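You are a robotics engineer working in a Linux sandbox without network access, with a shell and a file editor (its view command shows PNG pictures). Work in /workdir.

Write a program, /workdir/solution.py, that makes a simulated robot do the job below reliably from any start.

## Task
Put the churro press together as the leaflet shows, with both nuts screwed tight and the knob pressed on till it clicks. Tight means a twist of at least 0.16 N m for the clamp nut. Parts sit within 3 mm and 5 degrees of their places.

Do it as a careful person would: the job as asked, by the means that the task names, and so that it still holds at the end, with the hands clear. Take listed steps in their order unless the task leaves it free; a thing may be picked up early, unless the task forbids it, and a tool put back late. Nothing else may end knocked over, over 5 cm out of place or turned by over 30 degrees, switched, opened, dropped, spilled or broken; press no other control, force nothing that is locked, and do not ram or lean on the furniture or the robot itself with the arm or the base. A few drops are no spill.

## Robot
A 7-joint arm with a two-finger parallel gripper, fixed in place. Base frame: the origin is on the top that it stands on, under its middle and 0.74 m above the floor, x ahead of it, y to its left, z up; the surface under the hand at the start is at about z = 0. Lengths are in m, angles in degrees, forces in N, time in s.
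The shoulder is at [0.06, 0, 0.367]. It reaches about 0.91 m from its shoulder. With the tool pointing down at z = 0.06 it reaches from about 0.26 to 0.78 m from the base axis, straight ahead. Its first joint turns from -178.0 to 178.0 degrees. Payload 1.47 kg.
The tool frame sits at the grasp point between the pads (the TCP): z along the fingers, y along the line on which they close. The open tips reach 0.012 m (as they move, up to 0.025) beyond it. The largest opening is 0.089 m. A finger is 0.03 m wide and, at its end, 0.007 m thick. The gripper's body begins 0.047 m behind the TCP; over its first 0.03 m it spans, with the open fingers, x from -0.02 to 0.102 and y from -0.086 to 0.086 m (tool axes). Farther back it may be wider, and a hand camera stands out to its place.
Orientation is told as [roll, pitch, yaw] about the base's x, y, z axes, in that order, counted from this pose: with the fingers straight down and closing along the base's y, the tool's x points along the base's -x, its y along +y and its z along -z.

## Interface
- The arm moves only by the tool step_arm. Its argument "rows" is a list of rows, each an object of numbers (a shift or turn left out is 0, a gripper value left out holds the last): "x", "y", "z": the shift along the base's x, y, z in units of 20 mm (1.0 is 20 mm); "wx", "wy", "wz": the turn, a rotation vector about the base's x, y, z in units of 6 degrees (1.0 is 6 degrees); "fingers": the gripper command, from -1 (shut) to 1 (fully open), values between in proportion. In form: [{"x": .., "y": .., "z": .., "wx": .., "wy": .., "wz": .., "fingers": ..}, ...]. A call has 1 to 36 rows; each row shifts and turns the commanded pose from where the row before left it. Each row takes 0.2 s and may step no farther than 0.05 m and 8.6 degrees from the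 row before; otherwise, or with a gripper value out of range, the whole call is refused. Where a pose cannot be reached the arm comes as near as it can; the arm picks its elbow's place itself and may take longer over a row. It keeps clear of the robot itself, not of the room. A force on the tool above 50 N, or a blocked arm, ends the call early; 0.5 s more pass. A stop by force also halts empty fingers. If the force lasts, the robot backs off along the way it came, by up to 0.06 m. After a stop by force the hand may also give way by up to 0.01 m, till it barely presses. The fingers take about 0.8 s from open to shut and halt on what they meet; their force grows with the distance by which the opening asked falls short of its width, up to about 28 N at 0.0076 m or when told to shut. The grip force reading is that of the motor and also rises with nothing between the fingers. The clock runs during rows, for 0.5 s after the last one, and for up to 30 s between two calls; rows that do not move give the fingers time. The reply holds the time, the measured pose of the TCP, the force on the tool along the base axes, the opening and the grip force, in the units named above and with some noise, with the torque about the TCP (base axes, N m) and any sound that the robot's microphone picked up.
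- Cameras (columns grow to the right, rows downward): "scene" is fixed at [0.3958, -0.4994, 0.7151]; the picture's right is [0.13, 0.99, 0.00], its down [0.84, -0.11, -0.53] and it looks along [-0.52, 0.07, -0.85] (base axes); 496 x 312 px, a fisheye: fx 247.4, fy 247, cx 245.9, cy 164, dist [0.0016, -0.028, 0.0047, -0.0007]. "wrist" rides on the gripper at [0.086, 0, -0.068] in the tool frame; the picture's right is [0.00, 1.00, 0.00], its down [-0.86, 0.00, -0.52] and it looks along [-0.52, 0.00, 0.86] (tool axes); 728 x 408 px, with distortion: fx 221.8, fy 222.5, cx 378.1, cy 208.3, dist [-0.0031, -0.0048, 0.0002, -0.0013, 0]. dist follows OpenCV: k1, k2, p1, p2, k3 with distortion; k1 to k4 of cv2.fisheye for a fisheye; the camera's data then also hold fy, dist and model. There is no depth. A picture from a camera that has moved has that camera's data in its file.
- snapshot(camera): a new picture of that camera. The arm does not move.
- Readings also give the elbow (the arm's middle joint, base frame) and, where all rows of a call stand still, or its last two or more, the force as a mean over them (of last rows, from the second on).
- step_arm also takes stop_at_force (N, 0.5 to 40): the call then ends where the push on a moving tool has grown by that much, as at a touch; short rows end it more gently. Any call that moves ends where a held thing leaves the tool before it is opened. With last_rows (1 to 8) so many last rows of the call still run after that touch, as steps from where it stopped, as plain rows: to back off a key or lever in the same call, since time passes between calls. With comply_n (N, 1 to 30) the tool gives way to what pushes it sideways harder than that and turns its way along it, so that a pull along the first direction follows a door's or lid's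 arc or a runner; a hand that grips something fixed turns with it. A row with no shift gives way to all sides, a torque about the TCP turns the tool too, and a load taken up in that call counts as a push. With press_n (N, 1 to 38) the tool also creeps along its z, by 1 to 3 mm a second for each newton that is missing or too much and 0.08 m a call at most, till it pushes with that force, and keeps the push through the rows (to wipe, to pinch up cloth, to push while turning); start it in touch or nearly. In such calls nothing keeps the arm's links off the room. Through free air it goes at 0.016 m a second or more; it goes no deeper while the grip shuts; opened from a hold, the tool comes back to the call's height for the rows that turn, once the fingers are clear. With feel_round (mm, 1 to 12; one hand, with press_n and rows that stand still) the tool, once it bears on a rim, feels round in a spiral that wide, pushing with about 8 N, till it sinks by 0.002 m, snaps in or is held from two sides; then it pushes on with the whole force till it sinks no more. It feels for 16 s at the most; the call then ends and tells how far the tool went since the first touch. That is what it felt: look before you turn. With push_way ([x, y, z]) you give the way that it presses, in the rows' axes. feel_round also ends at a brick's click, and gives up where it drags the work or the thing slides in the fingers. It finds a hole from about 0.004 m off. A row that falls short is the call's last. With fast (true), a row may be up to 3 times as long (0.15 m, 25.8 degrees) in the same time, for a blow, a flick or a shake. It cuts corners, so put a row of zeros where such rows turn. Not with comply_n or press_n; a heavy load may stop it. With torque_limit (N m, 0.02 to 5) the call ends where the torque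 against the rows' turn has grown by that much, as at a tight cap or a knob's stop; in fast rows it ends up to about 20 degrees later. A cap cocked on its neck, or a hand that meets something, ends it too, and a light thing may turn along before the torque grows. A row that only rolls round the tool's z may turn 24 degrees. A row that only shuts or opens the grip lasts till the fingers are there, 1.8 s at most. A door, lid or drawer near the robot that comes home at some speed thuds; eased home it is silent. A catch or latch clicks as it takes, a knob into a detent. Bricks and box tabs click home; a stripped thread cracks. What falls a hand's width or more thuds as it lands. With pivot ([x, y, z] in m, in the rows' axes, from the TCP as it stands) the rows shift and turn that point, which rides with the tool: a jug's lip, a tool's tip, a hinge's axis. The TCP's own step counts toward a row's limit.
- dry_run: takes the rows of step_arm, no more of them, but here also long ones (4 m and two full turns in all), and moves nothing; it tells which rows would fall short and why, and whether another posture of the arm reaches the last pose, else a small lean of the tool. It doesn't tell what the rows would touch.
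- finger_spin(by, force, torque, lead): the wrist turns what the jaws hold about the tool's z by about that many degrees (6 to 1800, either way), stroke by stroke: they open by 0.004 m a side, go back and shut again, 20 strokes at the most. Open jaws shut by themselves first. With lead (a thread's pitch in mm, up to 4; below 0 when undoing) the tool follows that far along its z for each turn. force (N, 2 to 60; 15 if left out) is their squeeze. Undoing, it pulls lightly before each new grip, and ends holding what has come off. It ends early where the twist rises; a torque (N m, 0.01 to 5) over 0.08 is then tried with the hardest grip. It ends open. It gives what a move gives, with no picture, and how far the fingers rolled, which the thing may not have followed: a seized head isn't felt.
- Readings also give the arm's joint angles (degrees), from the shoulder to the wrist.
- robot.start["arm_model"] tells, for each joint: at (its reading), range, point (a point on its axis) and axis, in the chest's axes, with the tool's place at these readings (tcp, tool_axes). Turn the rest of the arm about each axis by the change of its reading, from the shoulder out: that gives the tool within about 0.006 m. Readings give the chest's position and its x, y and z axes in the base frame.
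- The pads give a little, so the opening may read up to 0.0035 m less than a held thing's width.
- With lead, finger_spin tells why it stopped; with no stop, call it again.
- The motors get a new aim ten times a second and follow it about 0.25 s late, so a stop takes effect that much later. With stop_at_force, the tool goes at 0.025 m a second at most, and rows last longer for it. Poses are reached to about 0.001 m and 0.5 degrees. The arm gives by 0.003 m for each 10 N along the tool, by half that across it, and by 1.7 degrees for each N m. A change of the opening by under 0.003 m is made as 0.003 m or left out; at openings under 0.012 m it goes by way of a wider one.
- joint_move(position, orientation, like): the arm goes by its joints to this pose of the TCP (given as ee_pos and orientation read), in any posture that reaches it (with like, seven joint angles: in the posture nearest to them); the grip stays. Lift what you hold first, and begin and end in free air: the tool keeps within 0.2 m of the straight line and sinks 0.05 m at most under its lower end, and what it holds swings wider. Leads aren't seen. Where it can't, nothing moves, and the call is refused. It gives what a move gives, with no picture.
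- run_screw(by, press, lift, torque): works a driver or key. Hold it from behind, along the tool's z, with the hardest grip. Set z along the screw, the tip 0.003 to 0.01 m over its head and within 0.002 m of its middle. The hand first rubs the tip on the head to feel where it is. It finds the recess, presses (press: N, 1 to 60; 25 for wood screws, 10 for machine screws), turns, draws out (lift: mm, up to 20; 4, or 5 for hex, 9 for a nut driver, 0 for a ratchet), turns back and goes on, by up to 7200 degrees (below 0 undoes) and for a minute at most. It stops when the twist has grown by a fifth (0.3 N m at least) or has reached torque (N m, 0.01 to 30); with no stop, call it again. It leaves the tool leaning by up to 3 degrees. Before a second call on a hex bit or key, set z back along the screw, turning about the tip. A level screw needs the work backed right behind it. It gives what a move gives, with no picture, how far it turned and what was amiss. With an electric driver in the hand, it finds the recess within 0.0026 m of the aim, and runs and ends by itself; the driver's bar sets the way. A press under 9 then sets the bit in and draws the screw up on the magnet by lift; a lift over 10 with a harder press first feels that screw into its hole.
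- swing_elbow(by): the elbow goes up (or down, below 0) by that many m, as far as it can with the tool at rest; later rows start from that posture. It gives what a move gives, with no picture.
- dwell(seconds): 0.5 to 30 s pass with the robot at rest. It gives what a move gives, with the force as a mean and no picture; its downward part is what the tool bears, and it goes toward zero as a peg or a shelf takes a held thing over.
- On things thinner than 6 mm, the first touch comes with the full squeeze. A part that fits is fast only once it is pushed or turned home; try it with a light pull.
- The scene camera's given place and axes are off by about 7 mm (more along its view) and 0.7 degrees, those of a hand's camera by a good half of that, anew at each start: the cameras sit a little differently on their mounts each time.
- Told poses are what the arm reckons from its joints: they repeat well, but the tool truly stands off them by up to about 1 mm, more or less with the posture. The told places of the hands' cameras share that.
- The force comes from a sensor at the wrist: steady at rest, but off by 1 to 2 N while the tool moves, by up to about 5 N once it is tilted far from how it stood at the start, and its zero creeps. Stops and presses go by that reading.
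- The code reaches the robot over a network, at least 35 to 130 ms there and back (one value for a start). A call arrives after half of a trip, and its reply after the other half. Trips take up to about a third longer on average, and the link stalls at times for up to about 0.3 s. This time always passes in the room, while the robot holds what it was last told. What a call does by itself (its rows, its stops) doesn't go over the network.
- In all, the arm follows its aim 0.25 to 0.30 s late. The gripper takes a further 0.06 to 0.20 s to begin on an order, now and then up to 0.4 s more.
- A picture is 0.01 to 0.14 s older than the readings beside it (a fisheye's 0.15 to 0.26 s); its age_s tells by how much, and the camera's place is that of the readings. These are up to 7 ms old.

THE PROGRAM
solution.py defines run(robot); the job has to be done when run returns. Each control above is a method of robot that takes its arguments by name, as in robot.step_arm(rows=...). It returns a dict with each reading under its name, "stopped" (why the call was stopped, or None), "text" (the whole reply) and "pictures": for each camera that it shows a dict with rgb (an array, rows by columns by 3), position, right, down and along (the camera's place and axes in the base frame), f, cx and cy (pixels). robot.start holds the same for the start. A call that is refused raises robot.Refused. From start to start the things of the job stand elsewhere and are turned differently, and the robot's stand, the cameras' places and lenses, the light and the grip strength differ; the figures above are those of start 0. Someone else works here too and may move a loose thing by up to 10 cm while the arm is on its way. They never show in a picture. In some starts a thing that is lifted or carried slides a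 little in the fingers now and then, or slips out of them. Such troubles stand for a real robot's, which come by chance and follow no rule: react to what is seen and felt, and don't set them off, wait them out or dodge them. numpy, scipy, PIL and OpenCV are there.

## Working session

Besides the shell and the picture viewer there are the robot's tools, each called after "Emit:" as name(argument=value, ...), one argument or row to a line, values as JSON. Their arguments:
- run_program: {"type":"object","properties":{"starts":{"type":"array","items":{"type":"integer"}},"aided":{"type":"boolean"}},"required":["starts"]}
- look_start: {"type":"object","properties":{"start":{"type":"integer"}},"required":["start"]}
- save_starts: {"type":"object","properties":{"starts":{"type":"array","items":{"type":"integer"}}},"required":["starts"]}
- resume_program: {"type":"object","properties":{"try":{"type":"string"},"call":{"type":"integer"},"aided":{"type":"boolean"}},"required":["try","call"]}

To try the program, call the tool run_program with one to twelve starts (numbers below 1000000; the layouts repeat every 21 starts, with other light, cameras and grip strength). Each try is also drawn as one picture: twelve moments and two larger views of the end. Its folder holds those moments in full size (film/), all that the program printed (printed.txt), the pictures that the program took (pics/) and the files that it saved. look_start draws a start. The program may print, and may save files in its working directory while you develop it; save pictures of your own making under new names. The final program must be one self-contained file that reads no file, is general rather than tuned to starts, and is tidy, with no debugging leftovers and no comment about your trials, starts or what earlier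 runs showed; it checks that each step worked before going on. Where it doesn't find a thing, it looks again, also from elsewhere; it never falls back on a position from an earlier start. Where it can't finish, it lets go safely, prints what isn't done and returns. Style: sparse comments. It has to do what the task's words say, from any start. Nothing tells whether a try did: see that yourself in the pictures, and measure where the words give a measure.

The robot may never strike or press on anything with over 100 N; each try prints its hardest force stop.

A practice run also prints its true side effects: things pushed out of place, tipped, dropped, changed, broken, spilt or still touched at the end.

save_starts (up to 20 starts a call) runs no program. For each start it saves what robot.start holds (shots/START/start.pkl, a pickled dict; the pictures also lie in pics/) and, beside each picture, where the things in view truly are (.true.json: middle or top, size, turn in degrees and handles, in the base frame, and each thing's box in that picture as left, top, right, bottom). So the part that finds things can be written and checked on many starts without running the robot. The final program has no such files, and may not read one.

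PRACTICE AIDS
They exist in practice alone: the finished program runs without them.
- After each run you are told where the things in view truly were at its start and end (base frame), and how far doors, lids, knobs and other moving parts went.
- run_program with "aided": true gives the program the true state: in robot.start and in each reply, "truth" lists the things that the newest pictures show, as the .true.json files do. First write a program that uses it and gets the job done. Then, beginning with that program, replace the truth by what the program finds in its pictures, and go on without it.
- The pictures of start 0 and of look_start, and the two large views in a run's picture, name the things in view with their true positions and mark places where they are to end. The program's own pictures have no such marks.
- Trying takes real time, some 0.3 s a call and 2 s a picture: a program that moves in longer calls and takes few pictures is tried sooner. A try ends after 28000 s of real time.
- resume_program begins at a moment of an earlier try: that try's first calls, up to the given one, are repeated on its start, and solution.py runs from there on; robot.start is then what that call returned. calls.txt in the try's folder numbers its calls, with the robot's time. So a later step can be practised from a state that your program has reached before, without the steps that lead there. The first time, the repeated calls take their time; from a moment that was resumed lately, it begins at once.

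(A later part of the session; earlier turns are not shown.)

```bash
cd /workdir; cat src/e_table.py src/f_plan.py
```

```text
# ---------------------------------------------------------------- what lies where

LOOSE = ['pan', 'bar', 'plate', 'holder', 'nozzle', 'knob', 'ring', 'collar', 'barrel', 'plunger',
         'first nut', 'second nut']
LEAFLET_DEPTH, LEAFLET_TOP, LEAFLET_LEAN = 0.193, 0.265, 0.15
IN_REST = 0.004  # how high the nozzle hangs in its rest
SURE = {'barrel': 0.2, 'rest': 0.12}  # thin rims give low scores
MOUNT_CORNERS = np.array([[x, y, z] for x in (-0.14, 0.14) for y in (-0.13, 0.21) for z in (0.07, 0.1)])


def sure(name):
    return SURE.get(name, 0.42)


def columns_of(name, pose):
    if name == 'leaflet':
        return [column(pose, (0.217, (LEAFLET_DEPTH - back) / 2), LEAFLET_TOP * min(1, (back + 0.02) / LEAFLET_LEAN),
                       at=(0, (LEAFLET_DEPTH + back) / 2)) for back in np.arange(0, LEAFLET_LEAN, 0.02)]
    if upright(pose):
        return [column(pose, solid.half, pose[2, 3] + solid.top, solid.corner, (solid.at, 0))
                for solid in sorted(shape(name).solids, reverse=True)]
    level = flat(0, 0, yaw_of(pose))
    hulls = [apply(inverse(level) @ pose, hull) for hull in shape(name).hulls]
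    return [column(level, np.ptp(hull[:, :2], axis=0) / 2, hull[:, 2].max(), at=hull[:, :2].mean(axis=0))
            for hull in hulls]


def near(pose, reach):
    return lambda points: np.linalg.norm(points - pose[:2, 3], axis=-1) < reach


def turned_like(pose, other):
    """The same place of a part that has two like ends, turned as nearly like the other as it can be."""
    return flat(*pose[:2, 3], heading(other) + wrap(2 * (heading(pose) - heading(other))) / 2, other[2, 3])


class Table:
    """The table top, the wall behind it and the things that stand on it."""

    def __init__(self):
        self.top = None
        self.wall = []
        self.things = {}
        self.fitted = {}

    def obstacles(self, but=None):
        columns = self.wall
        for name, pose in {**self.things, **self.fitted}.items():
            if name != but:
                columns = columns + columns_of(name, pose)
        return columns

    def map(self, views, middle, reach):
        blind = [MOUNT_CORNERS]
        if 'leaflet' in self.things:
            corners = [[x, y, z] for x in (-0.215, 0.215)
                       for y, z in ((-0.004, 0), (LEAFLET_DEPTH, 0), (LEAFLET_LEAN, LEAFLET_TOP + 0.008))]
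            blind.append(apply(self.things['leaflet'], corners))
        blind += [apply(pose, hull) for name, pose in self.fitted.items() for hull in shape(name).hulls]
        return Map(views, middle, reach, blind)

    def room_for(self, name):
        """Tells for points whether the part's middle could be there."""
        def allowed(points):
            free = outside(points, self.top) < -0.01
            for other, pose in self.things.items():
                if other != name and {name, other} != {'rest', 'nozzle'}:
                    free &= outside(points, columns_of(other, pose)[0]) > 0.6 * shape(name).half[1]
            for foot in (pillar(flat(0, 0), 0.125, 0), column(flat(0, 0.04), (0.12, 0.15), 0)):
                free &= outside(points, foot) > 0.01
            return free
        return allowed

    def find_room(self, views):
        whole = Map(views, (0.45, 0), 0.95)
        share, seen = whole.layer('wood', 0)
        wood = cv2.morphologyEx(np.uint8(share > 0.55), cv2.MORPH_OPEN, np.ones((11, 11)))
        _, labels, stats, _ = cv2.connectedComponentsWithStats(wood)
        if len(stats) < 2:
            raise Failed('the table is not in view')
        points = whole.grid[labels == 1 + stats[1:, cv2.CC_STAT_AREA].argmax()]
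        middle, size, degrees = cv2.minAreaRect(np.float32(points))
        top = flat(*middle, np.radians(degrees))
        self.top = column(top, np.array(size) / 2, 0)

        # The leaflet leans at one side of the table, with the wall behind it.
        pale = whole.layer('pale', 0)[0] * (outside(whole.grid, self.top) < -0.02)
        patch = cv2.blur(np.float32(pale), (61, 61))
        spot = apply(inverse(top), [*whole.grid[np.unravel_index(patch.argmax(), patch.shape)], 0])
        across = int(size[1] < size[0])
        back = top @ flat(0, 0, across * np.pi / 2 + (spot[across] < 0) * np.pi) @ flat(size[across] / 2, 0, -np.pi / 2)
        self.wall = [column(back, (2, 0.5), 2, at=(0, 0.495))]
        along = np.linspace(-0.206, 0.206, 41)
        probes = np.array([[x, y, 0] for y in (0.008, -0.008) for x in along]
                          + [[x, 0.006, 0] for x in np.r_[0.215:0.28:0.01, -0.215:-0.28:-0.01]])
        signs = np.r_[np.ones(41), -np.ones(len(probes) - 41)]
        contrast = (0.5 - share) * seen.clip(0, 1)
        spot_x = apply(inverse(back) @ top, spot)[0]
        choices = [back @ flat(spot_x + x, y - LEAFLET_DEPTH, turn) for x in np.arange(-0.26, 0.26, 0.005)
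                   for y in np.arange(-0.06, 0.03, 0.005) for turn in np.radians(np.arange(-4, 4.1, 2))]
        cells = (np.array([apply(pose, probes)[:, :2] for pose in choices]) - whole.corner) / CELL
        self.things['leaflet'] = choices[(sample(contrast, cells) @ signs).argmax()]

    def find(self, views, names, middle=(0.42, 0), reach=0.85):
        """Looks for these things afresh; gives the names of those that it did not find."""
        area, missing = self.map(views, middle, reach), []
        for name in names:
            self.things.pop(name, None)
        for name in names:
            score, pose = area.find(name, self.room_for(name))
            if score > sure(name):
                self.things[name] = pose
            else:
                missing.append(name)
        return missing

    def refresh(self, views):
        """Follows the loose things that these views show."""
        for name in LOOSE:
            pose = self.things.get(name)
            if pose is None or min(gap(view.hand, pose) for view in views) > 0.3:
                continue
            area = self.map(views, pose[:2, 3], 0.14 + shape(name).half[0])
            if area.covers(name, pose) > 0.85:
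                here, there = area.find(name, near(pose, 0.012)), area.find(name, self.room_for(name))
                score, found = there if there[0] > here[0] + 0.2 else here
                if score > 1.2 * sure(name):
                    self.things[name] = turned_like(found, pose)

    def locate(self, views, name):
        """The exact pose of a thing from close by, or None if it is not about where it was."""
        view, pose, edges = views[-1], self.things[name], shape(name).edges
        area = self.map([view], pose[:2, 3], 0.04 + shape(name).half[0])
        score, found = area.find(name, near(pose, 0.02))
        if score < sure(name):
            return None
        fits = []
        for guess in (pose, turned_like(found, pose)):
            guess = best_placed(view, edges, around(guess, 0.008))
            if name == 'nozzle':
                lifted = fit([view], edges, guess, [0.005, 0.005, 0.005, 0, 0, 0], reaches=(4, 3, 2))[0]
                guess = flat(*lifted[:2, 3], heading(pose), IN_REST * (lifted[2, 3] > IN_REST / 2))
            fits.append(fit([view], edges, guess, [0.005, 0.005, 0, 0, 0, 0.06 * shape(name).long], reaches=(4, 3, 2, 1.5)))
        pose, share = max(fits, key=lambda result: result[1])
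        return pose if share > 0.35 else None

    def gripped(self, view, name, grasp):
        """The pose of a part that the fingers have closed on and centred, or None if it is not there."""
        closing = grasp.hand[:3, 1]
        pose = shifted(self.things[name], closing * (closing @ (view.hand[:3, 3] - grasp.hand[:3, 3])))
        if not upright(pose):
            return pose
        pose, share = fit([view], shape(name).edges, pose, [0.0004, 0.002, 0.0015, 0, 0, 0.03 * shape(name).long],
                          flat(*pose[:2, 3], yaw_of(grasp.hand)), reaches=(4, 3, 2, 1.5))
        return pose if share > 0.3 else None

# ---------------------------------------------------------------- choosing grips and ways

Grip = namedtuple('Grip', 'at facing width tip spare fits')  # fits: good for putting the part in
Grasp = namedtuple('Grasp', 'hand grip direct')
TIPS = {'holder': 0.025, 'nozzle': 0.025, 'ring': 0.002, 'barrel': 0.083, 'plunger': 0.126, 'nut': 0.003,
        'collar': 0.002, 'knob': 0.014}
WAISTS = {'pan': (0.025, 0, 0.009), 'holder': (0, 0, 0.031), 'nozzle': (0, 0, 0.033), 'barrel': (0, 0, 0.07),
          'plunger': (0, 0, 0.06), 'nut': (0, 0, 0.0075), 'collar': (0, 0, 0.006), 'knob': (0, 0, 0.022)}
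LEANS = (0, 10, 20, 30, 38, 46, 54)
HEIGHTS = (0.1, 0.16, 0.22, 0.28, 0.33, 0.38, 0.43, 0.48)
ENDS, ALL_ROUND = np.radians([0, 180]), np.radians(np.arange(0, 360, 15))


def width_of(name):
    return 2 * ROD_RADIUS if name == 'plunger' else 2 * shape(name).half[1]


def grips(name):
    if name == 'pan':
        return ([Grip((0, y), a, 0.003, 0.007, 0.018, True) for y in (-0.0265, 0.0265) for a in ENDS]
                + [Grip((x, 0), a + np.pi / 2, 0.003, 0.006, 0.018, False) for x in (-0.0435, 0.0435) for a in ENDS]
                + [Grip((x, 0), a, 0.056, 0.003, 0.012, False) for x in (-0.02, 0, 0.02) for a in ENDS])
    along = np.linspace(-0.07, 0.07, 7)
    if name == 'plate':
        return ([Grip((0, y), a, 0.0083, 0.002, 0.016, True) for y in (-0.0228, 0.0228) for a in ENDS]
                + [Grip((x, 0), a, 0.054, 0.002, 0.011, False) for x in along for a in ENDS])
    if name == 'bar':
        return [Grip((x, 0), a, 0.036, 0.002, 0.012, abs(x) < 0.001) for x in along for a in ENDS]
    return [Grip((0, 0), a, width_of(name), TIPS[kind(name)], 0.012, True) for a in ALL_ROUND]


def grips_as_it_lies(name, pose):
    """A level frame, and in it the grips. A toppled part is taken at its waist."""
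    if upright(pose):
        return pose, grips(name)
    x, y, z = apply(pose, WAISTS[kind(name)])
    facings = ALL_ROUND if tilt_of(pose) > 3 and not shape(name).long else ENDS
    return flat(x, y, yaw_of(pose)), [Grip((0, 0), a, width_of(name), z - 0.009, 0.018, False) for a in facings]


def hand_for(grip, lean=0.0, roll=0.0):
    """The tool pose in the grip's frame. A leaning finger takes the part with its lower corner."""
    axes = about_z(grip.facing) @ rotation([roll, 0, 0]) @ rotation([0, lean, 0]) @ DOWN
    aside = np.interp(abs(lean), [0, 0.26, 0.79], [0, 0.008, 0.013])
    low = (0.015 - aside) * abs(np.sin(lean)) + (grip.width / 2 + 0.012) * abs(np.sin(roll))
    height = max(grip.tip, 0.002 + low)
    tip = np.array([*grip.at, height]) - np.sign(lean) * aside * axes[:, 0]
    return frame(tip - tip_reach(grip.width) * axes[:, 2], axes)


def backed(hand, by=0.06):
    return hand @ frame([0, 0, -by])


def lowest_of(spheres):
    return (spheres[:, 2] - spheres[:, 3]).min()


def room(hand, opening, obstacles, also=(), load=None):
    """By how much the arm stands clear of the obstacles, beyond a margin; also is only for the hand's body."""
    arm = posture(hand)
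    if arm is None or abs(arm.joints[6]) > 162:
        return -1.0
    fingers, body = placed(hand, finger_spheres(round(opening, 3))), placed(hand, HAND_SPHERES)
    gaps = [clearance(fingers, obstacles) - 0.002, clearance(body, obstacles + list(also)) - 0.006,
            clearance(arm.spheres, obstacles + MOUNT[:1]) - 0.008, clearance(np.vstack([fingers, body]), MOUNT) - 0.012,
            lowest_of(body) - 0.006, lowest_of(arm.spheres) - 0.015]
    if load is not None:
        gaps.append(clearance(placed(hand, load), obstacles + MOUNT) - 0.002)
    return min(gaps)


def folded(hand):
    """Whether the pose is so near the base that the elbow is at its stop."""
    return posture(hand).joints[3] > 177


def discomfort(hand, margin, roll=0):
    return (0.015 - min(margin, 0.015)) / 0.005 + 10 * (margin < 0) + ((posture(hand).joints[6] - roll) / 150) ** 2


def settings(name, pose, hand, opening):
    """Tool poses, turned about the closing line, that set the part down; the more upright, the earlier."""
    held, found = inverse(hand) @ pose, []
    for angle in [0] if upright(pose) else np.radians(np.arange(-120, 121, 4)):
        axes = rotation(hand[:3, 1] * angle) @ hand[:3, :3]
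        if upright(frame([0], axes) @ held):
            axes = rotation(swing(axes @ held[:3, 2], UP)) @ axes
        turned = frame([0], axes)
        foot = apply(turned @ held, shape(name).points)[:, 2].min()
        fall = max(0, foot - lowest_of(placed(turned, finger_spheres(round(opening, 3)))),
                   foot + 0.008 - lowest_of(placed(turned, HAND_SPHERES)))
        if axes[2, 2] < -0.3 and fall < 0.012:
            found.append((tilt_of(turned @ held) / 0.1 + fall / 0.004, raised(turned, fall - foot)))
    return sorted(found, key=lambda item: item[0])


def grasps(name, pose, obstacles):
    """The ways to take a part that lies at the pose, the best first."""
    found, itself = [], columns_of(name, pose)
    level, choices = grips_as_it_lies(name, pose)
    rolls = (0, 6, 11) if shape(name).long and upright(pose) else (0,)
    for effort, lean, roll in sorted((lean / 12 + roll / 2, lean, roll) for lean in LEANS for roll in rolls):
        if found and min(cost for cost, _ in found) < 4 + effort:
            break
        for grip, a, b in product(choices, {lean, -lean}, {roll, -roll}):
            if grip.width * roll > 0.41:
                continue
            hand, opening = level @ hand_for(grip, *np.radians([a, b])), grip.width + grip.spare
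            margin = room(hand, opening, obstacles, itself)
            if margin > -0.006 and not folded(hand):
                margin = min(margin, room(backed(hand), opening, obstacles))
                direct = grip.fits and not effort
                outcomes = [(0, hand)] if upright(pose) else settings(name, pose, hand, grip.width)
                if margin > -0.006 and outcomes:
                    detour = 0 if direct else 4 + effort + abs(grip.at[0]) / 0.04 + 2 * outcomes[0][0]
                    found.append((discomfort(hand, margin) + detour, Grasp(hand, grip, direct)))
    return [grasp for _, grasp in sorted(found, key=lambda item: item[0])]


def crossing_room(hand, opening, obstacles, load):
    spheres = [HAND_SPHERES, finger_spheres(round(opening, 3))] + ([] if load is None else [load])
    spheres, arm = placed(hand, np.vstack(spheres)), posture(hand)
    if arm is None:
        return -1.0
    return min(clearance(spheres, obstacles + MOUNT), clearance(arm.spheres, obstacles), lowest_of(spheres) - 0.025)


def way(start, end, opening, obstacles, load=None, lowest=0.0):
    """The lowest route on which arm and load stay well clear, else the clearest."""
    best = None
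    for inside in (1.0, 0.45, 0.33):
        for height in HEIGHTS:
            if height > max(end[2, 3] - 0.05, lowest):
                legs = route(start, end, height, inside)
                margin = min([crossing_room(pose, opening, obstacles, load) for pose in legs[1]] + [1])
                if margin > 0.02:
                    return legs
                if best is None or margin > best[0] + 0.002:
                    best = margin, legs
    return best[1]


def kept_low(start, across, opening, obstacles, load):
    """The same crossing, but rising only where it must."""
    def at(pose, height):
        return raised(pose, min(height - pose[2, 3], 0))

    def clear(pose):
        return crossing_room(pose, opening, obstacles, load) > 0.025 and not folded(pose)

    poses, height, track = [], start[2, 3], [start] + across
    for here, ahead in zip(track, across):
        before = height
        while height < ahead[2, 3] and not (clear(at(here, height)) and clear(at(ahead, height))):
            height += 0.03
        if height > before:
            foot = poses[-1] if poses else start
            top = raised(foot, min(height, ahead[2, 3]) - foot[2, 3])
            if posture(top) is None:
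                return None
            poses += [foot] + between(foot, top, 0.04) + [top]
        poses.append(at(ahead, height))
    return poses + between(poses[-1], across[-1], 0.04)


def way_out(hand, opening, load, obstacles):
    """The shortest level shift after which the load can rise past the robot's mount."""
    choices = [(0.0, np.zeros(3))]
    for length, angle in product(np.arange(0, 0.1, 0.01), np.radians(np.arange(0, 360, 20))):
        shift = about_z(angle) @ [length, 0, 0]
        if clearance(placed(raised(shifted(hand, shift), 0.05), load), MOUNT) > 0.008:
            margin = min(room(shifted(hand, shift * s), opening, obstacles, load=load) for s in (0.5, 1))
            if not length or margin > 0:
                return shift
            choices.append((1 + margin, shift))
    return max(choices, key=lambda choice: choice[0])[1]


def resting_places(name, held, setting, start, opening, table):
    """Free spots near the start for the setting, from which the part can be taken again from above."""
    part, obstacles = shape(name), table.obstacles(but=name)
    setting = shifted(setting, -part.middle(setting @ held)[:2])
    leaning = setting[2, 2] > -0.97
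    pointing = np.arctan2(setting[1, 2], setting[0, 2]) if leaning else to_polar(start)[0]
    spots = [from_polar(a, r, 0) for a in np.radians(np.arange(-100, 101, 5)) for r in np.arange(0.28, 0.63, 0.03)]
    spots.sort(key=lambda spot: gap(spot, start))
    for space, spot in product((0.06, 0.025), spots):
        if outside(spot[:2, 3], table.top) > -0.06 - space:
            continue
        for turn in np.radians([0, 20, -20, 40, -40, 70, -70]):
            hand = flat(*spot[:2, 3], to_polar(spot)[0] - pointing + turn) @ setting
            body = placed(hand @ held, part.spheres)
            if outside(body[:, :2], table.top).max() > -0.07 or clearance(body, obstacles + MOUNT) < space:
                continue
            place = flat(*spot[:2, 3], yaw_of(hand @ held))
            again = (place @ hand_for(grip) for grip in grips(name) if grip.fits)
            if (all(room(pose, opening, obstacles) > min(0.01, lowest_of(placed(pose, HAND_SPHERES)) - 0.0065)
                    for pose in (hand, backed(hand), raised(hand, 0.06)))
                    and not folded(hand) and any(room(other, opening, obstacles) > 0.012 for other in again)):
                yield hand
                break
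```

```bash
cd /workdir; cat src/g_hand.py src/h_job.py
```

```text
# ---------------------------------------------------------------- fetching parts

SURVEY = [(-80, 0.33, 0), (-62, 0.38, 33), (-22, 0.38, 33), (0, 0.33, 0), (22, 0.38, 33), (62, 0.38, 33), (80, 0.33, 0)]
SURVEY_HEIGHT = 0.42
EVERYTHING = ['stand'] + LOOSE[:-2] + ['rest'] + LOOSE[-2:]
SEAT_SPREAD = [0.003, 0.003, 0.004, 0.007, 0.007, 0.007]


class Fetcher:
    """Finds parts, takes them and keeps track of how they sit in the fingers."""

    def __init__(self, robot):
        self.arm, self.table = Arm(robot), Table()
        self.camera = Camera(inverse(self.arm.pose) @ told_pose(robot.start['pictures']['wrist']))
        self.name = self.grip = self.held = self.held_view = None

    @property
    def stand(self):
        return self.table.things['stand']

    def look(self):
        return View(self.arm.robot.snapshot(camera='wrist')['pictures']['wrist'], self.arm.opening, self.camera)

    def cross(self, poses):
        for first in range(0, len(poses), 14):
            batch = poses[first:first + 14]
            if not self.arm.follow(batch, still=first + 14 >= len(poses)):
                if self.arm.bumped:
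                    raise Failed('the arm met something on its way')
                self.arm.straighten()
                reached = np.argmin([np.linalg.norm(pose - self.arm.aim) for pose in batch])
                if not self.arm.follow(batch[reached:], still=1):
                    raise Failed('the arm did not get where it should')
            self.arm.straighten()

    def go(self, pose):
        arm, obstacles = self.arm, self.table.obstacles()
        load = placed(self.held, shape(self.name).spheres) if arm.holding else None
        up, across, down = way(arm.aim, pose, arm.opening, obstacles, load)
        low = arm.holding and across and kept_low(arm.aim, across, arm.opening, obstacles, load)
        self.cross(low if low and arm.can_follow(low, arm.opening) else up + across)
        if not arm.follow(down, still=1):
            raise Failed('the arm did not get where it should')

    def survey(self, turn=0):
        views = []
        for azimuth, radius, lean in SURVEY[::1 if to_polar(self.arm.aim)[0] < 0 else -1]:
            pose = from_polar(np.radians(azimuth + turn), radius, SURVEY_HEIGHT, np.radians(lean), 0, np.radians(3 * turn))
            self.cross(sum(route(self.arm.aim, pose, SURVEY_HEIGHT, 0.38), []))
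            views.append(self.look())
        return views

    def get_bearings(self):
        arm = self.arm
        arm.grip(FULL_OPEN)
        arm.lift(max(0.0, SURVEY_HEIGHT - arm.aim[2, 3]), 0.04)
        arm.repose(from_polar(to_polar(arm.aim)[0], 0.35, SURVEY_HEIGHT))
        views = self.survey()
        self.camera.balance(views)
        self.table.find_room(views)
        if self.table.find(views, ['stand']):
            views += self.survey(turn=14)
            if self.table.find(views, ['stand']):
                raise Failed('the stand is not to be seen')
        self.table.find(views, EVERYTHING)
        views += self.views_of_stand()
        self.measure_stand(views, SEAT_SPREAD)
        self.table.find(views, EVERYTHING[1:])

    def views_of_stand(self):
        hands = [self.stand @ flat(0, 0, turn, 0.31) @ frame([0], DOWN) for turn in np.radians([50, 130, 230, 310])]
        hands = [hand for hand in hands if room(hand, self.arm.opening, self.table.obstacles()) > 0]
        views = []
        for hand in sorted(hands, key=lambda hand: to_polar(hand)[5]):
            self.go(hand)
            views.append(self.look())
        return views

    def measure_stand(self, views, seat_spread=None):
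        edges = shape('stand').edges
        pose, _ = fit(views, edges[edges[:, 2] == BASE_TOP], self.stand, [0.01, 0.01, 0, 0, 0, 0.05],
                      reaches=(9, 6, 4), seat_spread=seat_spread)
        pose, _ = fit(views, edges, pose, [0.01, 0.01, 0.002, 0, 0, 0.05], reaches=(5, 3, 2, 1.5), seat_spread=seat_spread)
        self.table.things['stand'] = flat(*pose[:2, 3], heading(pose))

    def search(self, name):
        self.arm.grip(FULL_OPEN)
        for turn in (14, -14, 0):
            views = self.survey(turn)
            self.table.refresh(views)
            if not self.table.find(views, [name]):
                return
        raise Failed(f'the {name} is not to be seen')

    def choose_grasp(self, name):
        for grasp in grasps(name, self.table.things[name], self.table.obstacles(but=name))[:16]:
            opening = grasp.grip.width + grasp.grip.spare
            legs = way(self.arm.aim, backed(grasp.hand), opening, self.table.obstacles(), lowest=0.27)
            if self.arm.can_follow(sum(legs, []) + [grasp.hand], opening):
                return grasp, legs
        raise Failed(f'there is no room to take the {name}')

    def hover_over(self, name):
        """Brings the open fingers over the part; gives the grasp, or None if it does not lie as expected."""
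        arm, table = self.arm, self.table
        if name not in table.things:
            self.search(name)
        planned_at = table.things[name]
        grasp, (up, across, down) = self.choose_grasp(name)
        opening = grasp.grip.width + grasp.grip.spare
        self.cross(up + across)
        views = [self.look()]
        table.refresh(views)
        if gap(table.things[name], planned_at) > 0.015 or room(backed(grasp.hand), opening, table.obstacles()) < -0.01:
            return None
        arm.grip(opening)
        arm.follow(down, still=1)
        views.append(self.look())
        pose = table.locate(views, name)
        if pose is not None:
            table.things[name] = pose
            hand = pose @ inverse(planned_at) @ grasp.hand
            alike = abs(tilt_of(pose) - tilt_of(planned_at)) < 0.1 and abs(wrap(yaw_of(pose) - yaw_of(planned_at))) < 0.5
            if alike and room(hand, opening, table.obstacles(but=name)) > -0.008:
                return grasp._replace(hand=hand)
        arm.follow(down[::-1] + (up + across)[-1:])
        if pose is None:
            arm.grip(FULL_OPEN)
            table.find([views[-1], self.look()], [name], planned_at[:2, 3], 0.25)
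        return None

    def close_on(self, name, grasp):
        arm, grip = self.arm, grasp.grip
        arm.move(backed(grasp.hand, 0.045))
        arm.aim = arm.pose
        if arm.move(grasp.hand, 0.004, still=1, stop_at_force=4):
            arm.grip(grip.width - (0.004 if name == 'ring' else 0.012))
            view = self.look()
            pose = self.table.gripped(view, name, grasp) if abs(arm.opening - grip.width) < 0.004 else None
            if pose is not None:
                self.name, self.grip, self.held, self.held_view = name, grip, inverse(view.hand) @ pose, view
                del self.table.things[name]
                arm.holding = True
                self.lift_clear()
                return True
            arm.grip(grip.width + grip.spare)
        arm.move(backed(grasp.hand))
        return False

    def lift_clear(self):
        arm, load = self.arm, placed(self.held, shape(self.name).spheres)
        low = raised(arm.aim, 0.022)
        shift = way_out(low, arm.opening, load, self.table.obstacles())
        poses = [low, shifted(low, shift), raised(shifted(low, shift), 0.023)]
        arm.follow([pose for a, b in zip([arm.aim] + poses, poses) for pose in between(a, b, 0.012)])

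    def check_held(self):
        """Measures anew how the part sits in the fingers; True if it has slid."""
        view, edges = self.look(), shape(self.name).edges
        before = self.held_view.hand @ self.held
        if unmoved(self.held_view, view, edges, before):
            return False
        bias = inverse(fit_held(self.held_view, edges, before, STRAIGHT)[0]) @ before
        expected = view.hand @ self.held @ inverse(bias)
        pose, share = slid_to(view, edges, expected)
        if share < 0.3:
            raise Failed(f'the {self.name} is not seen in the fingers')
        held = inverse(view.hand) @ pose @ bias
        slid = abs(apply(held, edges[:, :3]) - apply(self.held, edges[:, :3])).max() > 0.001
        if slid:
            self.held, self.held_view = held, view
        return slid

    def let_go(self):
        self.arm.holding = False
        self.arm.grip(self.grip.width + self.grip.spare)

    def spot_for_held(self):
        arm, opening = self.arm, self.grip.width + self.grip.spare
        for _, setting in settings(self.name, arm.aim @ self.held, arm.aim, self.grip.width)[:9:2]:
            for hand in islice(resting_places(self.name, self.held, setting, arm.aim, opening, self.table), 8):
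                if arm.can_follow(sum(route(arm.aim, hand, 0.2), []), arm.opening):
                    return hand
        raise Failed(f'there is no room to put the {self.name} down')

    def set_down(self):
        """Puts the held part down at a free spot, as nearly upright as the hand can bring it."""
        arm, part, hand = self.arm, shape(self.name), self.spot_for_held()
        self.go(raised(hand, 0.025))
        if arm.move(raised(hand, 0.006), 0.003, stop_at_force=2):
            arm.move(raised(hand, -0.003), 0.0007, stop_at_force=1.5)
        pose = arm.pose @ self.held
        tilt = min(part.tilts, key=lambda tilt: abs(tilt - tilt_of(pose)))
        yaw = yaw_of(pose) if upright(pose) else np.arctan2(pose[1, 2], pose[0, 2])
        self.table.things[self.name] = part.resting(part.middle(pose), yaw, tilt)
        self.let_go()
        arm.rest()
        arm.move(backed(arm.aim, 0.07), 0.015)

    def take(self, name):
        for _ in range(10):
            grasp = self.hover_over(name)
            if grasp and self.close_on(name, grasp):
                if grasp.direct:
                    return
                self.set_down()
        raise Failed(f'the {name} could not be taken')

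# ---------------------------------------------------------------- putting the press together

Step = namedtuple('Step', 'name entry seat into')  # heights of the part's foot, and what it goes into or onto
STEPS = [Step('pan', 0.02, 0.0155, 'stand'), Step('plate', 0.245, 0.0755, 'stand'),
         Step('holder', 0.0875, 0.073, 'plate'), Step('nozzle', 0.089, 0.063, 'holder'),
         Step('ring', 0.117, 0.1, 'holder'), Step('barrel', 0.117, 0.108, 'holder'),
         Step('plunger', 0.218, 0.108, 'barrel'), Step('bar', 0.26, 0.218, 'plunger'),
         Step('first nut', 0.245, 0.232, 'stand'), Step('second nut', 0.245, 0.232, 'stand'),
         Step('collar', 0.26, 0.232, 'plunger'), Step('knob', 0.26, 0.248, 'plunger')]
NUT_POSTS = {'first nut': -POST, 'second nut': POST}
HOLDER_RIM, THREAD_START, KNOB_CATCH = 0.117, 0.2405, 0.25
NUT_TORQUE, THREAD_PITCH = 0.25, 1.5
TAPS = [np.zeros(2)] + [reach * np.array([np.cos(angle), np.sin(angle)]) for reach, angles in
                        ((0.0016, (0, 180, 60, 240, 120, 300)), (0.003, (0, 180, 45, 225, 135, 315, 90, 270)))
                        for angle in np.radians(angles)]


class Job(Fetcher):
    def place_of(self, step):
        """Where the part belongs, by the stand."""
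        return self.stand @ frame([NUT_POSTS.get(step.name, 0), 0, step.seat])

    def aim_of(self, step):
        """Where the part has to enter, by what it goes into."""
        place = self.place_of(step)
        if step.into != 'stand':
            place[:2, 3] = self.table.fitted[step.into][:2, 3]
        return place

    def turn_for(self, step):
        """How to turn the held part at its place so that the hand has the most room."""
        place, choices = self.place_of(step), []
        obstacles = self.table.wall + [c for thing in self.table.things.items() for c in columns_of(*thing)]
        for turn in np.radians(np.arange(0, 360, 180 if shape(step.name).long else 5)):
            hand = place @ flat(0, 0, turn) @ inverse(self.held)
            margin = min(room(raised(hand, up), self.grip.width + self.grip.spare, obstacles)
                         for up in np.arange(0, 0.28 - step.seat, 0.02))
            if margin > -0.01:
                choices.append((discomfort(hand, margin, roll=-75 * (step.name in NUT_POSTS)), turn))
        if not choices:
            raise Failed(f'there is no room to put the {step.name} in')
        return min(choices)[1]

    def foot(self):
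        return (self.arm.pose @ self.held)[2, 3]

    def hand_at(self, place, foot):
        return frame([*place[:2, 3], foot], place[:3, :3]) @ inverse(self.held)

    def lower(self, place, entry, goal):
        """Lowers the held part at the place, slowly at the entry and the goal, till it meets something."""
        heights = [self.foot()]
        while heights[-1] > goal - 0.003:
            ahead = min(h for h in heights[-1] - np.array([entry, goal]) if h > -0.004)
            heights.append(heights[-1] - np.clip(ahead - 0.002, 0.0008, 0.004))
        self.arm.follow([self.hand_at(place, z) for z in heights[1:]], stop_at_force=2.5)

    def has_slid(self):
        hidden = self.name == 'plunger' and self.foot() < 0.215
        return not hidden and self.check_held()

    def feel_round(self):
        self.arm.call('step_arm', rows=[{}] * 2, press_n=3, feel_round=3)
        self.arm.aim = self.arm.pose

    def insert(self, place, entry, goal):
        """Brings the part down to the goal height; where it stands on a rim, tries round about."""
        deep_enough = goal + (0.02 if self.name == 'plunger' else min(0.0025, (entry - goal) / 2))
        aim, taps = place, iter(TAPS[1:])
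        for attempt in range(len(TAPS) - 1):
            self.lower(aim, entry, goal)
            slid = self.has_slid()
            if self.foot() < deep_enough:
                return
            if not slid and (self.foot() < entry - 0.0025 or attempt % 6 == 4):
                self.feel_round()
                self.has_slid()
            if self.foot() < entry - 0.0025:
                aim = frame((self.arm.pose @ self.held)[:2, 3], place[:3, :3])
            elif not slid:
                aim = shifted(place, self.arm.aim[:3, :2] @ next(taps))
            self.arm.lift(0.003)
            self.arm.move(self.hand_at(aim, self.foot()))
        raise Failed(f'the {self.name} does not go in')

    def put_in(self, step):
        arm, name, turn = self.arm, step.name, flat(0, 0, self.turn_for(step))
        place = self.aim_of(step) @ turn
        self.go(self.hand_at(place, step.entry + 0.025))
        self.check_held()
        arm.move(self.hand_at(place, step.entry + 0.012), 0.004)
        arm.aim = arm.pose
        if name in ('nozzle', 'ring'):  # the fingers have no room in the holder
            self.lower(place, 1, HOLDER_RIM - apply(inverse(self.held), UP * tip_reach(arm.opening))[2])
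        elif name == 'bar':
            self.insert(place, step.entry, POST_TOP + 0.008)
            self.insert(self.place_of(step) @ turn, POST_TOP, step.seat)
        elif name in NUT_POSTS:
            self.insert(place, step.entry, THREAD_START)
            self.screw_down(step)
        elif name == 'knob':
            self.insert(place, step.entry, KNOB_CATCH)
            self.press_on()
        else:
            self.insert(place, step.entry, step.seat)
        if arm.holding:
            arm.lift(0.0005)
            self.let_go()

    def screw_down(self, step):
        arm = self.arm
        arm.holding = False
        for _ in range(7):
            before = self.foot()
            arm.call('finger_spin', by=600, force=15, torque=NUT_TORQUE, lead=THREAD_PITCH)
            tight = 'rose to the torque' in arm.reading['text']
            arm.level()
            if tight and self.foot() < step.seat + 0.003:
                return
            if tight:
                arm.call('finger_spin', by=-1200, force=25, lead=-THREAD_PITCH)
                arm.level()
            if tight or self.foot() > max(before - 0.0008, THREAD_START - 0.001):
                break
        if self.foot() > THREAD_START - 0.001:
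            arm.grip(self.grip.width - 0.012)
            arm.holding = abs(arm.opening - self.grip.width) < 0.004
        raise Failed(f'the {self.name} does not screw down')

    def press_on(self):
        for force in (16, 24, 34):
            self.arm.call('step_arm', rows=[{}] * 10, press_n=force)
            self.arm.aim = self.arm.pose
            if self.arm.clicked:
                return
        raise Failed('the knob does not click')

    def withdraw(self, step):
        """Opens the fingers well above the place and looks down on it."""
        arm = self.arm
        arm.lift(0.02, 0.007)
        arm.grip(max(arm.opening, 0.06))
        arm.lift(0.04)
        return self.look()

    def verify(self, step, view):
        """Whether the part sits at its place; notes exactly where."""
        part, place, fitted = shape(step.name), self.aim_of(step), self.table.fitted
        edges = ROD_END if step.name == 'plunger' else part.edges
        pose, share = fit([view], edges, best_placed(view, edges, around(place, 0.003)),
                          [0.0015, 0.0015, 0.0005, 0, 0, 0.03 * part.long])
        if share < 0.3 or gap(pose, place) > 0.004:
            return False
        fitted[step.name] = pose
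        if step.name in ('bar', 'collar'):
            guess = best_placed(view, ROD_END, around(frame([*pose[:2, 3], fitted['plunger'][2, 3]]), 0.0016))
            rod, share = fit([view], ROD_END, guess, [0.001, 0.001, 0, 0, 0, 0])
            fitted['plunger'][:2, 3] = (rod if share > 0.5 else pose)[:2, 3]
        return True

    def fit_part(self, step):
        arm = self.arm
        for _ in range(6):
            try:
                self.take(step.name)
                self.put_in(step)
                if self.verify(step, self.withdraw(step)):
                    return
                raise Failed(f'the {step.name} does not sit at its place')
            except Slipped:
                arm.rest(1)
                arm.lift(0.05)
        raise Failed(f'the {step.name} keeps slipping')


def run(robot):
    job = Job(robot)
    job.get_bearings()
    for step in STEPS:
        job.fit_part(step)
    job.arm.lift(0.08)
```

```bash
cd /workdir; cat dev/hook.py dev/resume.py dev/t_topple.py dev/ov.py dev/vm.py dev/lib.py L S; ls runs | tail -30
```

```text
# ---- dev hooks
import pickle, time, traceback, functools
np.set_printoptions(precision=4, suppress=True, linewidth=200)
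STD = ('clock','ee_pos','orientation','ft_force','moment','opening','finger_force','joint angles','elbow','chest position','chest axes',"joints allow a turn about the tool's z of",'mean force')
LOG = open('log.txt', 'w')
def log(*a):
    print(*a, file=LOG); LOG.flush()
def short(x):
    if isinstance(x, np.ndarray) and x.shape == (4, 4):
        return '<%.1f %.1f %.1f h%.1f t%.1f>' % (*(x[:3, 3] * 1e3), np.degrees(yaw_of(x)), np.degrees(tilt_of(x)))
    if isinstance(x, Step): return x.name
    if isinstance(x, (tuple, list)): return '(' + ' '.join(short(y) for y in x[:8]) + ')'
    if isinstance(x, float): return '%.4g' % x
    if isinstance(x, View): return 'v%d' % x.n
    return str(x)[:60]
class Spy:
    n = 0
    def __init__(s, r):
        s.r = r; s.start = r.start; s.Refused = r.Refused; s.calls = 0; s.last = r.start
    def __getattr__(s, name):
        def f(**k):
            try:
                out = getattr(s.r, name)(**k)
            except s.r.Refused as e:
                log('   REFUSED', name, str(e)[:300]); raise
            s.calls += 1
            if name == 'snapshot':
                d = dict(out['pictures'][k['camera']]); d['state'] = {a: b for a, b in s.last.items() if a not in ('pictures', 'arm_model')}; d['truth'] = out.get('truth')
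                j = JOB[0]; d['job'] = dict(seat=j.camera.seat, grip=j.grip and tuple(j.grip), error=j.camera.error, cast=j.camera.cast, table=dict(j.table.__dict__), name=j.name, held=j.held, holding=j.arm.holding)
                pickle.dump(d, open(f'v{Spy.n:03d}.pkl', 'wb')); log(f'   #{s.calls} picture v{Spy.n:03d}'); Spy.n += 1
            elif name == 'dry_run':
                log(f'   #{s.calls} dry', out['text'][:160].replace('\n', ' '))
            else:
                s.last = l = out
                extra = [x.replace('the force on the tool changed by as much as was asked; the commanded pose now', 'FORCE').replace('stopped in row', 'stop')[:400] for x in l['text'].split('\n') if x.split(':')[0] not in STD]
                opts = {a: (len(b) if a == 'rows' else b) for a, b in k.items() if a not in ('position', 'orientation', 'like')}
                log(f'   #{s.calls}', name[:5], *opts.values(), 't', l['clock'], l['ee_pos'], l['orientation'], 'F', l['ft_force'], 'M', l['moment'], 'op', l['opening'], l['finger_force'], 'J', [round(j) for j in l['joint angles']], extra or '')
            return out
        return f
JOB = []
def spy_on(cls, names, after=None):
    for n in names.split():
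        if not hasattr(cls, n): continue
        def w(old, n):
            @functools.wraps(old)
            def f(self, *a, **k):
                log('>', n, *map(short, a))
                try: r = old(self, *a, **k)
                except Failed as e:
                    log('!', n, type(e).__name__, e); raise
                log('<', n, short(r), *([short(after(self))] if after else [])); return r
            return f
        setattr(cls, n, w(getattr(cls, n), n))
spy_on(Job, 'survey search hover_over set_down take turn_for put_in screw_down press_on verify fit_part recover stir feel_round spot_for_held')
spy_on(Job, 'close_on check_held', lambda j: j.held)
spy_on(Job, 'lower', lambda j: j.arm.pose @ j.held)
spy_on(Job, 'get_bearings', lambda j: (j.stand, j.camera.error))
spy_on(Table, 'locate')
_vi = View.__init__
def _v(self, *a): _vi(self, *a); self.n = Spy.n - 1
View.__init__ = _v
_fit = fit
def fit(views, edges, pose, *a, **k):
    r = _fit(views, edges, pose, *a, **k)
    if len(views) == 1: log('  fit', short(r[0]), 'inhand', short(inverse(views[0].hand) @ r[0]), '%.2f' % r[1])
    return r
_ji = Job.__init__
def _j(self, r): _ji(self, r); JOB.append(self)
Job.__init__ = _j
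_run = run
def run(robot):
    try: _run(Spy(robot))
    except Exception:
        log(traceback.format_exc()); print(traceback.format_exc().split('\n')[-2])
def restored(robot, run, idx):
    p = pickle.load(open(f'/workdir/runs/{run}/v{idx:03d}.pkl', 'rb')); s = p['job']; spy = Spy(robot)
    spy.start = spy.last = dict(p['state'], pictures={'wrist': p}); j = Job(spy)
    j.camera.error, j.camera.cast = s['error'], s['cast']; j.table.__dict__.update(s['table'])
    if 'seat' in s: j.camera.seat = s['seat']
    j.name, j.held, j.arm.holding = s['name'], s['held'], s['holding']
    if j.name: j.grip = Grip(*s['grip']) if s.get('grip') else [g for g in grips(j.name) if g.fits][0]
    j.arm.rest(); j.arm.aim = j.arm.pose
    if j.arm.holding: j.held_view = j.look()
    return j
def guarded(f):
    def run(robot):
        try: f(robot)
        except Exception:
            log(traceback.format_exc()); print(traceback.format_exc().split('\n')[-2])
    return run
def tipped(name, pose, hand, opening, want):
    held = inverse(hand) @ pose
    turned = frame([0], rotation(-hand[:3, 1] * want) @ hand[:3, :3])
    if turned[2, 0] < 0: turned = frame([0], rotation(hand[:3, 1] * want) @ hand[:3, :3])
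    foot = apply(turned @ held, shape(name).points)[:, 2].min()
    fall = max(0, foot - lowest_of(placed(turned, finger_spheres(round(opening, 3)))), foot + 0.008 - lowest_of(placed(turned, HAND_SPHERES)))
    return [(0, raised(turned, fall - foot))]
@guarded
def run(robot):
    global settings
    j = Job(Spy(robot)); j.get_bearings(); keep = settings
    for name in ['nozzle', 'holder', 'knob', 'barrel', 'plunger', 'collar', 'first nut']:
        try:
            settings = keep; j.take(name)
            settings = lambda *a: tipped(*a, np.radians(70)); j.set_down(); settings = keep
            j.arm.rest(2); j.look()
            p = j.table.things[name]; m = shape(name).middle(p); az, r = to_polar(frame(m))[:2]
            for h, lean in ((0.28, 0), (0.12, 0)):
                hand = from_polar(az, r, h, lean, 0, 1.0)
                if room(hand, 0.07, j.table.obstacles()) > 0: j.go(hand); j.look()
        except Failed as e:
            log('FAILED', e); j.arm.lift(0.05)
    j.survey(14)
# ov.py cols scale half run:idx:name[:mode] ...   mode: h = as held, t = table/fitted pose, f = refit free
from lib import *
exec(src('a','b','c','d','e','f','g','h')); is_long=lambda n:shape(n).long
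def load(run,i):
    run=glob.glob(f'/workdir/runs/{run}')[0].split('/')[-1]
    p=pickle.load(open(f'/workdir/runs/{run}/v{i:03d}.pkl','rb')); v=views_of([p],globals())[0]
    v.camera.error=p['job']['error']; v.camera.cast=p['job']['cast']; v.p=p; v.job=p['job']
    v.things={**p['job']['table']['things'],**p['job']['table']['fitted']}; return v
if __name__=='__main__':
    cols,sc,half=map(int,sys.argv[1:4]); out=[]
    for a in sys.argv[4:]:
        run,idx,name,*mode=a.split(':')
        for i in map(int,idx.split(',')):
            v=load(run,i); n=name.replace('_',' '); E=PARTS[kind(n)].edges
            pose=v.hand@v.job['held'] if v.job['holding'] and v.job['name']==n else v.things[n]
            if 'f' in mode: pose,sh=fit([v],E,best_placed(v,E,around(pose,.005)),[.004,.004,0,0,0,.05*is_long(n)])
            out.append(overlay(globals(),v,E,pose,sc,half,f'{run}:{i}'))
    sheet(out,cols)
import sys,pickle,cv2,numpy as np,glob
# vm.py out cols scale crop(0/1) run:idx,idx ...
out,cols,sc,crop=sys.argv[1],int(sys.argv[2]),float(sys.argv[3]),int(sys.argv[4]); T=[]
for a in sys.argv[5:]:
    run,idx=a.split(':')
    for i in idx.split(','):
        im=pickle.load(open(f'/workdir/runs/{run}/v{int(i):03d}.pkl','rb'))['rgb'][...,::-1]
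        if crop: im=im[60:408,190:550]
        im=cv2.resize(im,None,fx=sc,fy=sc,interpolation=cv2.INTER_CUBIC if sc>1 else cv2.INTER_AREA)
        cv2.putText(im,run+':'+i,(3,12),0,.45,(0,255,255)); T.append(im)
while len(T)%cols: T.append(T[0]*0)
cv2.imwrite(out,np.vstack([np.hstack(T[i:i+cols]) for i in range(0,len(T),cols)]))
import sys,pickle,glob,json,numpy as np,cv2
np.set_printoptions(precision=4,suppress=True,linewidth=180)
NAMES={'press stand':'stand','drip pan':'pan','bridge plate':'plate','nozzle holder':'holder','star nozzle':'nozzle','seal ring':'ring','dough barrel':'barrel','dough plunger':'plunger','guide bar':'bar','stop collar':'collar','clamp nut':'nut','palm knob':'knob','churro press leaflet':'leaflet','nozzle rest':'rest'}
def pics(run): return [pickle.load(open(f,'rb')) for f in sorted(glob.glob(f'/workdir/runs/{run}/v*.pkl'))]
def truth(P):
    d={}
    for p in P:
        for t in p['truth'] or []: d[(NAMES.get(t['name'],'other'),round(t['centre'][0],2),round(t['centre'][1],2))]=t
    return [(k[0],np.array(t['centre']),np.radians(t['yaw'])) for k,t in d.items()]
def src(*names):
    return ''.join(open(f).read() for n in names for f in glob.glob(f'/workdir/src/{n}_*.py'))
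def views_of(P,G,cam=None):
    s=P[0]['state']; R=G['Rotation'].from_euler('xyz',s['orientation'],degrees=True).as_matrix()@np.diag([-1,1,-1])
    seat=P[0].get('job',{}).get('seat'); seat=np.linalg.inv(G['frame'](s['ee_pos'],R))@G['told_pose'](P[0]) if seat is None else seat
    cam=cam or G['Camera'](seat)
    return [G['View'](p,p['state']['opening'],cam) for p in P]
def overlay(G,v,edges,pose,sc=3,half=70,label=''):
    pts,px,ac=G['trace'](v,edges,pose); c=v.project(G['apply'](pose,edges[:,:3])).mean(0).round().astype(int)
    M=np.float32([[sc,0,sc*(half-c[0])+(sc-1)/2],[0,sc,sc*(half-c[1])+(sc-1)/2]])
    im=cv2.warpAffine(v.rgb[...,::-1].copy(),M,(2*half*sc,2*half*sc),flags=cv2.INTER_CUBIC)
    for p in px:
        q=(M@[*p,1]).round().astype(int); cv2.circle(im,tuple(map(int,q)),1,(255,0,255),-1)
    cv2.putText(im,label,(3,12),0,.45,(0,255,255)); return im
def sheet(T,cols,out='/workdir/dev/m.png'):
    T=list(T)
    while len(T)%cols: T.append(T[0]*0)
    cv2.imwrite(out,np.vstack([np.hstack(T[i:i+cols]) for i in range(0,len(T),cols)]))
#!/bin/bash
# L run 'from-pattern' lines width
sed -n "/$2/,\$p" /workdir/runs/$1/log.txt | grep -v ' dry every' | sed -E 's/ J \[[^]]*\]//; s/FORCE lies on the row.s line, as far along as the tool got/FORCE/; s/; the commanded pose is now the measured one//; s/ \(\([^)]*\) [^)]*\)//' | cut -c1-${4:-200} | head -${3:-40}
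#!/bin/bash
# S run-glob : troubles per run
for d in /workdir/runs/$1; do echo "== $(basename $d) $(grep -c '> fit_part' $d/log.txt) parts; $(tail -1 $d/printed.txt | cut -c1-150)"
awk '/> fit_part/{p=$3 $4} /left the tool/{print "  LOST",p,$1,$0~/thud/?"thud":"", substr($0,index($0,"["),28)} /< check_held True/{s=s" slid:"p} /< locate None/{s=s" nolocate:"p} /< hover_over None/{s=s" rehover:"p} /< close_on False/{s=s" noclose:"p} /> set_down/{s=s" aside:"p} /> feel_round/{s=s" feel:"p} /> search/{s=s" search:"p} END{print "  "s}' $d/log.txt; done
011_start2
012_start1
012_start2
013_start1
014_start1
015_start1
016_start1
017_start1
018_start2
019_start3
019_start7
019_start9
020_start7
020_start9
021_start15
021_start9
022_start21
022_start22
022_start23
022_start24
022_start25
022_start26
022_start27
022_start28
022_start29
022_start31
022_start32
022_start33
023_start22
023_start26
```

```bash
cd /workdir; grep -E '^(>|<|!|FAILED)' runs/023_start22/log.txt | cut -c1-170 | head -150; cat runs/023_start22/printed.txt
```

```text
> get_bearings
> survey
< survey (v0 v1 v2 v3 v4 v5 v6)
< get_bearings None (<407.1 29.6 0.0 h47.3 t0.0> <1.9 3.3 0.1 h0.2 t0.2>)
> take nozzle
> hover_over nozzle
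> locate (v10 v11) nozzle
< locate <583.8 10.6 0.0 h-0.0 t0.0>
< hover_over (<583.8 10.6 47.9 h-180.0 t180.0> ((0 0) 0 0.05 0.025 0.012 True) True)
> close_on nozzle (<583.8 10.6 47.9 h-180.0 t180.0> ((0 0) 0 0.05 0.025 0.012 True) True)
! close_on Slipped it slipped out of the fingers
! take Slipped it slipped out of the fingers
FAILED it slipped out of the fingers
> take holder
> hover_over holder
> locate (v13 v14) holder
< locate <834.4 237.2 0.0 h-0.0 t0.0>
< hover_over (<830.8 236.2 48.9 h-165.0 t142.0> ((0 0) 0.2618 0.059 0.025 0.012 True) False)
> close_on holder (<830.8 236.2 48.9 h-165.0 t142.0> ((0 0) 0.2618 0.059 0.025 0.012 True) False)
< close_on True <-26.6 0.0 42.0 h-168.2 t141.9>
> set_down
> spot_for_held
< spot_for_held <381.9 321.6 49.4 h-135.4 t141.9>
< set_down None
> hover_over holder
> locate (v16 v17) holder
< locate <384.4 324.9 0.0 h-0.0 t0.0>
< hover_over None
> hover_over holder
> locate (v18 v19) holder
< locate <384.7 325.0 0.0 h-0.0 t0.0>
< hover_over (<384.7 325.0 46.1 h-135.0 t180.0> ((0 0) 0.7854 0.059 0.025 0.012 True) True)
> close_on holder (<384.7 325.0 46.1 h-135.0 t180.0> ((0 0) 0.7854 0.059 0.025 0.012 True) True)
< close_on True <0.5 -0.2 45.5 h-135.0 t179.8>
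< take None
> set_down
> spot_for_held
! spot_for_held Failed there is no room to put the holder down
! set_down Failed there is no room to put the holder down
FAILED there is no room to put the holder down
> take knob
> hover_over knob
> locate (v21 v22) knob
< locate <316.2 -183.3 0.0 h-0.0 t0.0>
< hover_over (<316.2 -183.3 37.1 h150.0 t180.0> ((0 0) 5.76 0.048 0.014 0.012 True) True)
> close_on knob (<316.2 -183.3 37.1 h150.0 t180.0> ((0 0) 5.76 0.048 0.014 0.012 True) True)
< close_on True <0.8 -0.1 36.7 h150.0 t179.6>
< take None
> set_down
> spot_for_held
! spot_for_held Failed there is no room to put the knob down
! set_down Failed there is no room to put the knob down
FAILED there is no room to put the knob down
> take barrel
> hover_over barrel
> locate (v24 v25) barrel
< locate None
< hover_over None
> hover_over barrel
< hover_over None
> hover_over barrel
> locate (v28 v29) barrel
< locate None
< hover_over None
> hover_over barrel
> locate (v31 v32) barrel
< locate None
< hover_over None
> hover_over barrel
> locate (v34 v35) barrel
< locate None
< hover_over None
> hover_over barrel
> locate (v37 v38) barrel
< locate None
< hover_over None
> hover_over barrel
> locate (v40 v41) barrel
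< locate None
< hover_over None
> hover_over barrel
> locate (v43 v44) barrel
< locate None
< hover_over None
> hover_over barrel
> locate (v46 v47) barrel
< locate None
< hover_over None
> hover_over barrel
> locate (v49 v50) barrel
< locate None
< hover_over None
! take Failed the barrel could not be taken
FAILED the barrel could not be taken
> take plunger
> hover_over plunger
> locate (v52 v53) plunger
< locate <464.0 -247.5 0.0 h-0.0 t0.0>
< hover_over (<464.0 -247.5 150.9 h150.0 t180.0> ((0 0) 5.76 0.009 0.126 0.012 True) True)
> close_on plunger (<464.0 -247.5 150.9 h150.0 t180.0> ((0 0) 5.76 0.009 0.126 0.012 True) True)
< close_on True <0.1 0.7 150.6 h150.0 t179.5>
< take None
> set_down
> spot_for_held
< spot_for_held <430.6 -290.1 71.6 h-140.0 t110.0>
< set_down None
> take collar
> hover_over collar
> locate (v58 v59) collar
< locate <480.9 -46.8 0.0 h-0.0 t0.0>
< hover_over (<480.9 -46.8 26.8 h-180.0 t180.0> ((0 0) 0 0.028 0.002 0.012 True) True)
> close_on collar (<480.9 -46.8 26.8 h-180.0 t180.0> ((0 0) 0 0.028 0.002 0.012 True) True)
< close_on True <-0.2 -0.1 26.9 h180.0 t179.9>
< take None
> set_down
> spot_for_held
! spot_for_held Failed there is no room to put the collar down
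! set_down Failed there is no room to put the collar down
FAILED there is no room to put the collar down
> take first nut
> hover_over first nut
> locate (v61 v62) first nut
< locate <225.6 -16.0 0.0 h-0.0 t0.0>
< hover_over (<224.8 -15.5 28.9 h150.0 t170.0> ((0 0) 5.76 0.031 0.003 0.012 True) False)
> close_on first nut (<224.8 -15.5 28.9 h150.0 t170.0> ((0 0) 5.76 0.031 0.003 0.012 True) False)
< close_on True <6.9 -0.3 27.5 h150.1 t169.9>
> set_down
> spot_for_held
< spot_for_held <300.6 139.5 28.3 h-174.6 t169.9>
< set_down None
> hover_over first nut
> locate (v64 v65) first nut
< locate <303.1 139.3 0.0 h-0.0 t0.0>
< hover_over None
> hover_over first nut
> locate (v66 v67) first nut
< locate <303.1 139.4 0.0 h-0.0 t0.0>
< hover_over (<303.1 139.4 27.7 h-150.0 t180.0> ((0 0) 0.5236 0.031 0.003 0.012 True) True)
> close_on first nut (<303.1 139.4 27.7 h-150.0 t180.0> ((0 0) 0.5236 0.031 0.003 0.012 True) True)
< close_on True <0.1 -0.1 28.4 h-150.2 t179.6>
< take None
> set_down
> spot_for_held
! spot_for_held Failed there is no room to put the first nut down
! set_down Failed there is no room to put the first nut down
FAILED there is no room to put the first nut down
> survey 14
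< survey (v69 v70 v71 v72 v73 v74 v75)
```

```bash
cd /workdir; ls runs/023_start22 runs/023_start22/film | head -100
```

```text
runs/023_start22:
calls.txt
film
film.png
log.txt
pics
printed.txt
solution.py
v000.pkl
v001.pkl
v002.pkl
v003.pkl
v004.pkl
v005.pkl
v006.pkl
v007.pkl
v008.pkl
v009.pkl
v010.pkl
v011.pkl
v012.pkl
v013.pkl
v014.pkl
v015.pkl
v016.pkl
v017.pkl
v018.pkl
v019.pkl
v020.pkl
v021.pkl
v022.pkl
v023.pkl
v024.pkl
v025.pkl
v026.pkl
v027.pkl
v028.pkl
v029.pkl
v030.pkl
v031.pkl
v032.pkl
v033.pkl
v034.pkl
v035.pkl
v036.pkl
v037.pkl
v038.pkl
v039.pkl
v040.pkl
v041.pkl
v042.pkl
v043.pkl
v044.pkl
v045.pkl
v046.pkl
v047.pkl
v048.pkl
v049.pkl
v050.pkl
v051.pkl
v052.pkl
v053.pkl
v054.pkl
v055.pkl
v056.pkl
v057.pkl
v058.pkl
v059.pkl
v060.pkl
v061.pkl
v062.pkl
v063.pkl
v064.pkl
v065.pkl
v066.pkl
v067.pkl
v068.pkl
v069.pkl
v070.pkl
v071.pkl
v072.pkl
v073.pkl
v074.pkl
v075.pkl

runs/023_start22/film:
00_0s.png
01_17s.png
02_56s.png
03_82s.png
04_104s.png
05_124s.png
06_157s.png
07_186s.png
08_220s.png
09_260s.png
10_328s.png
11_380s.png
```

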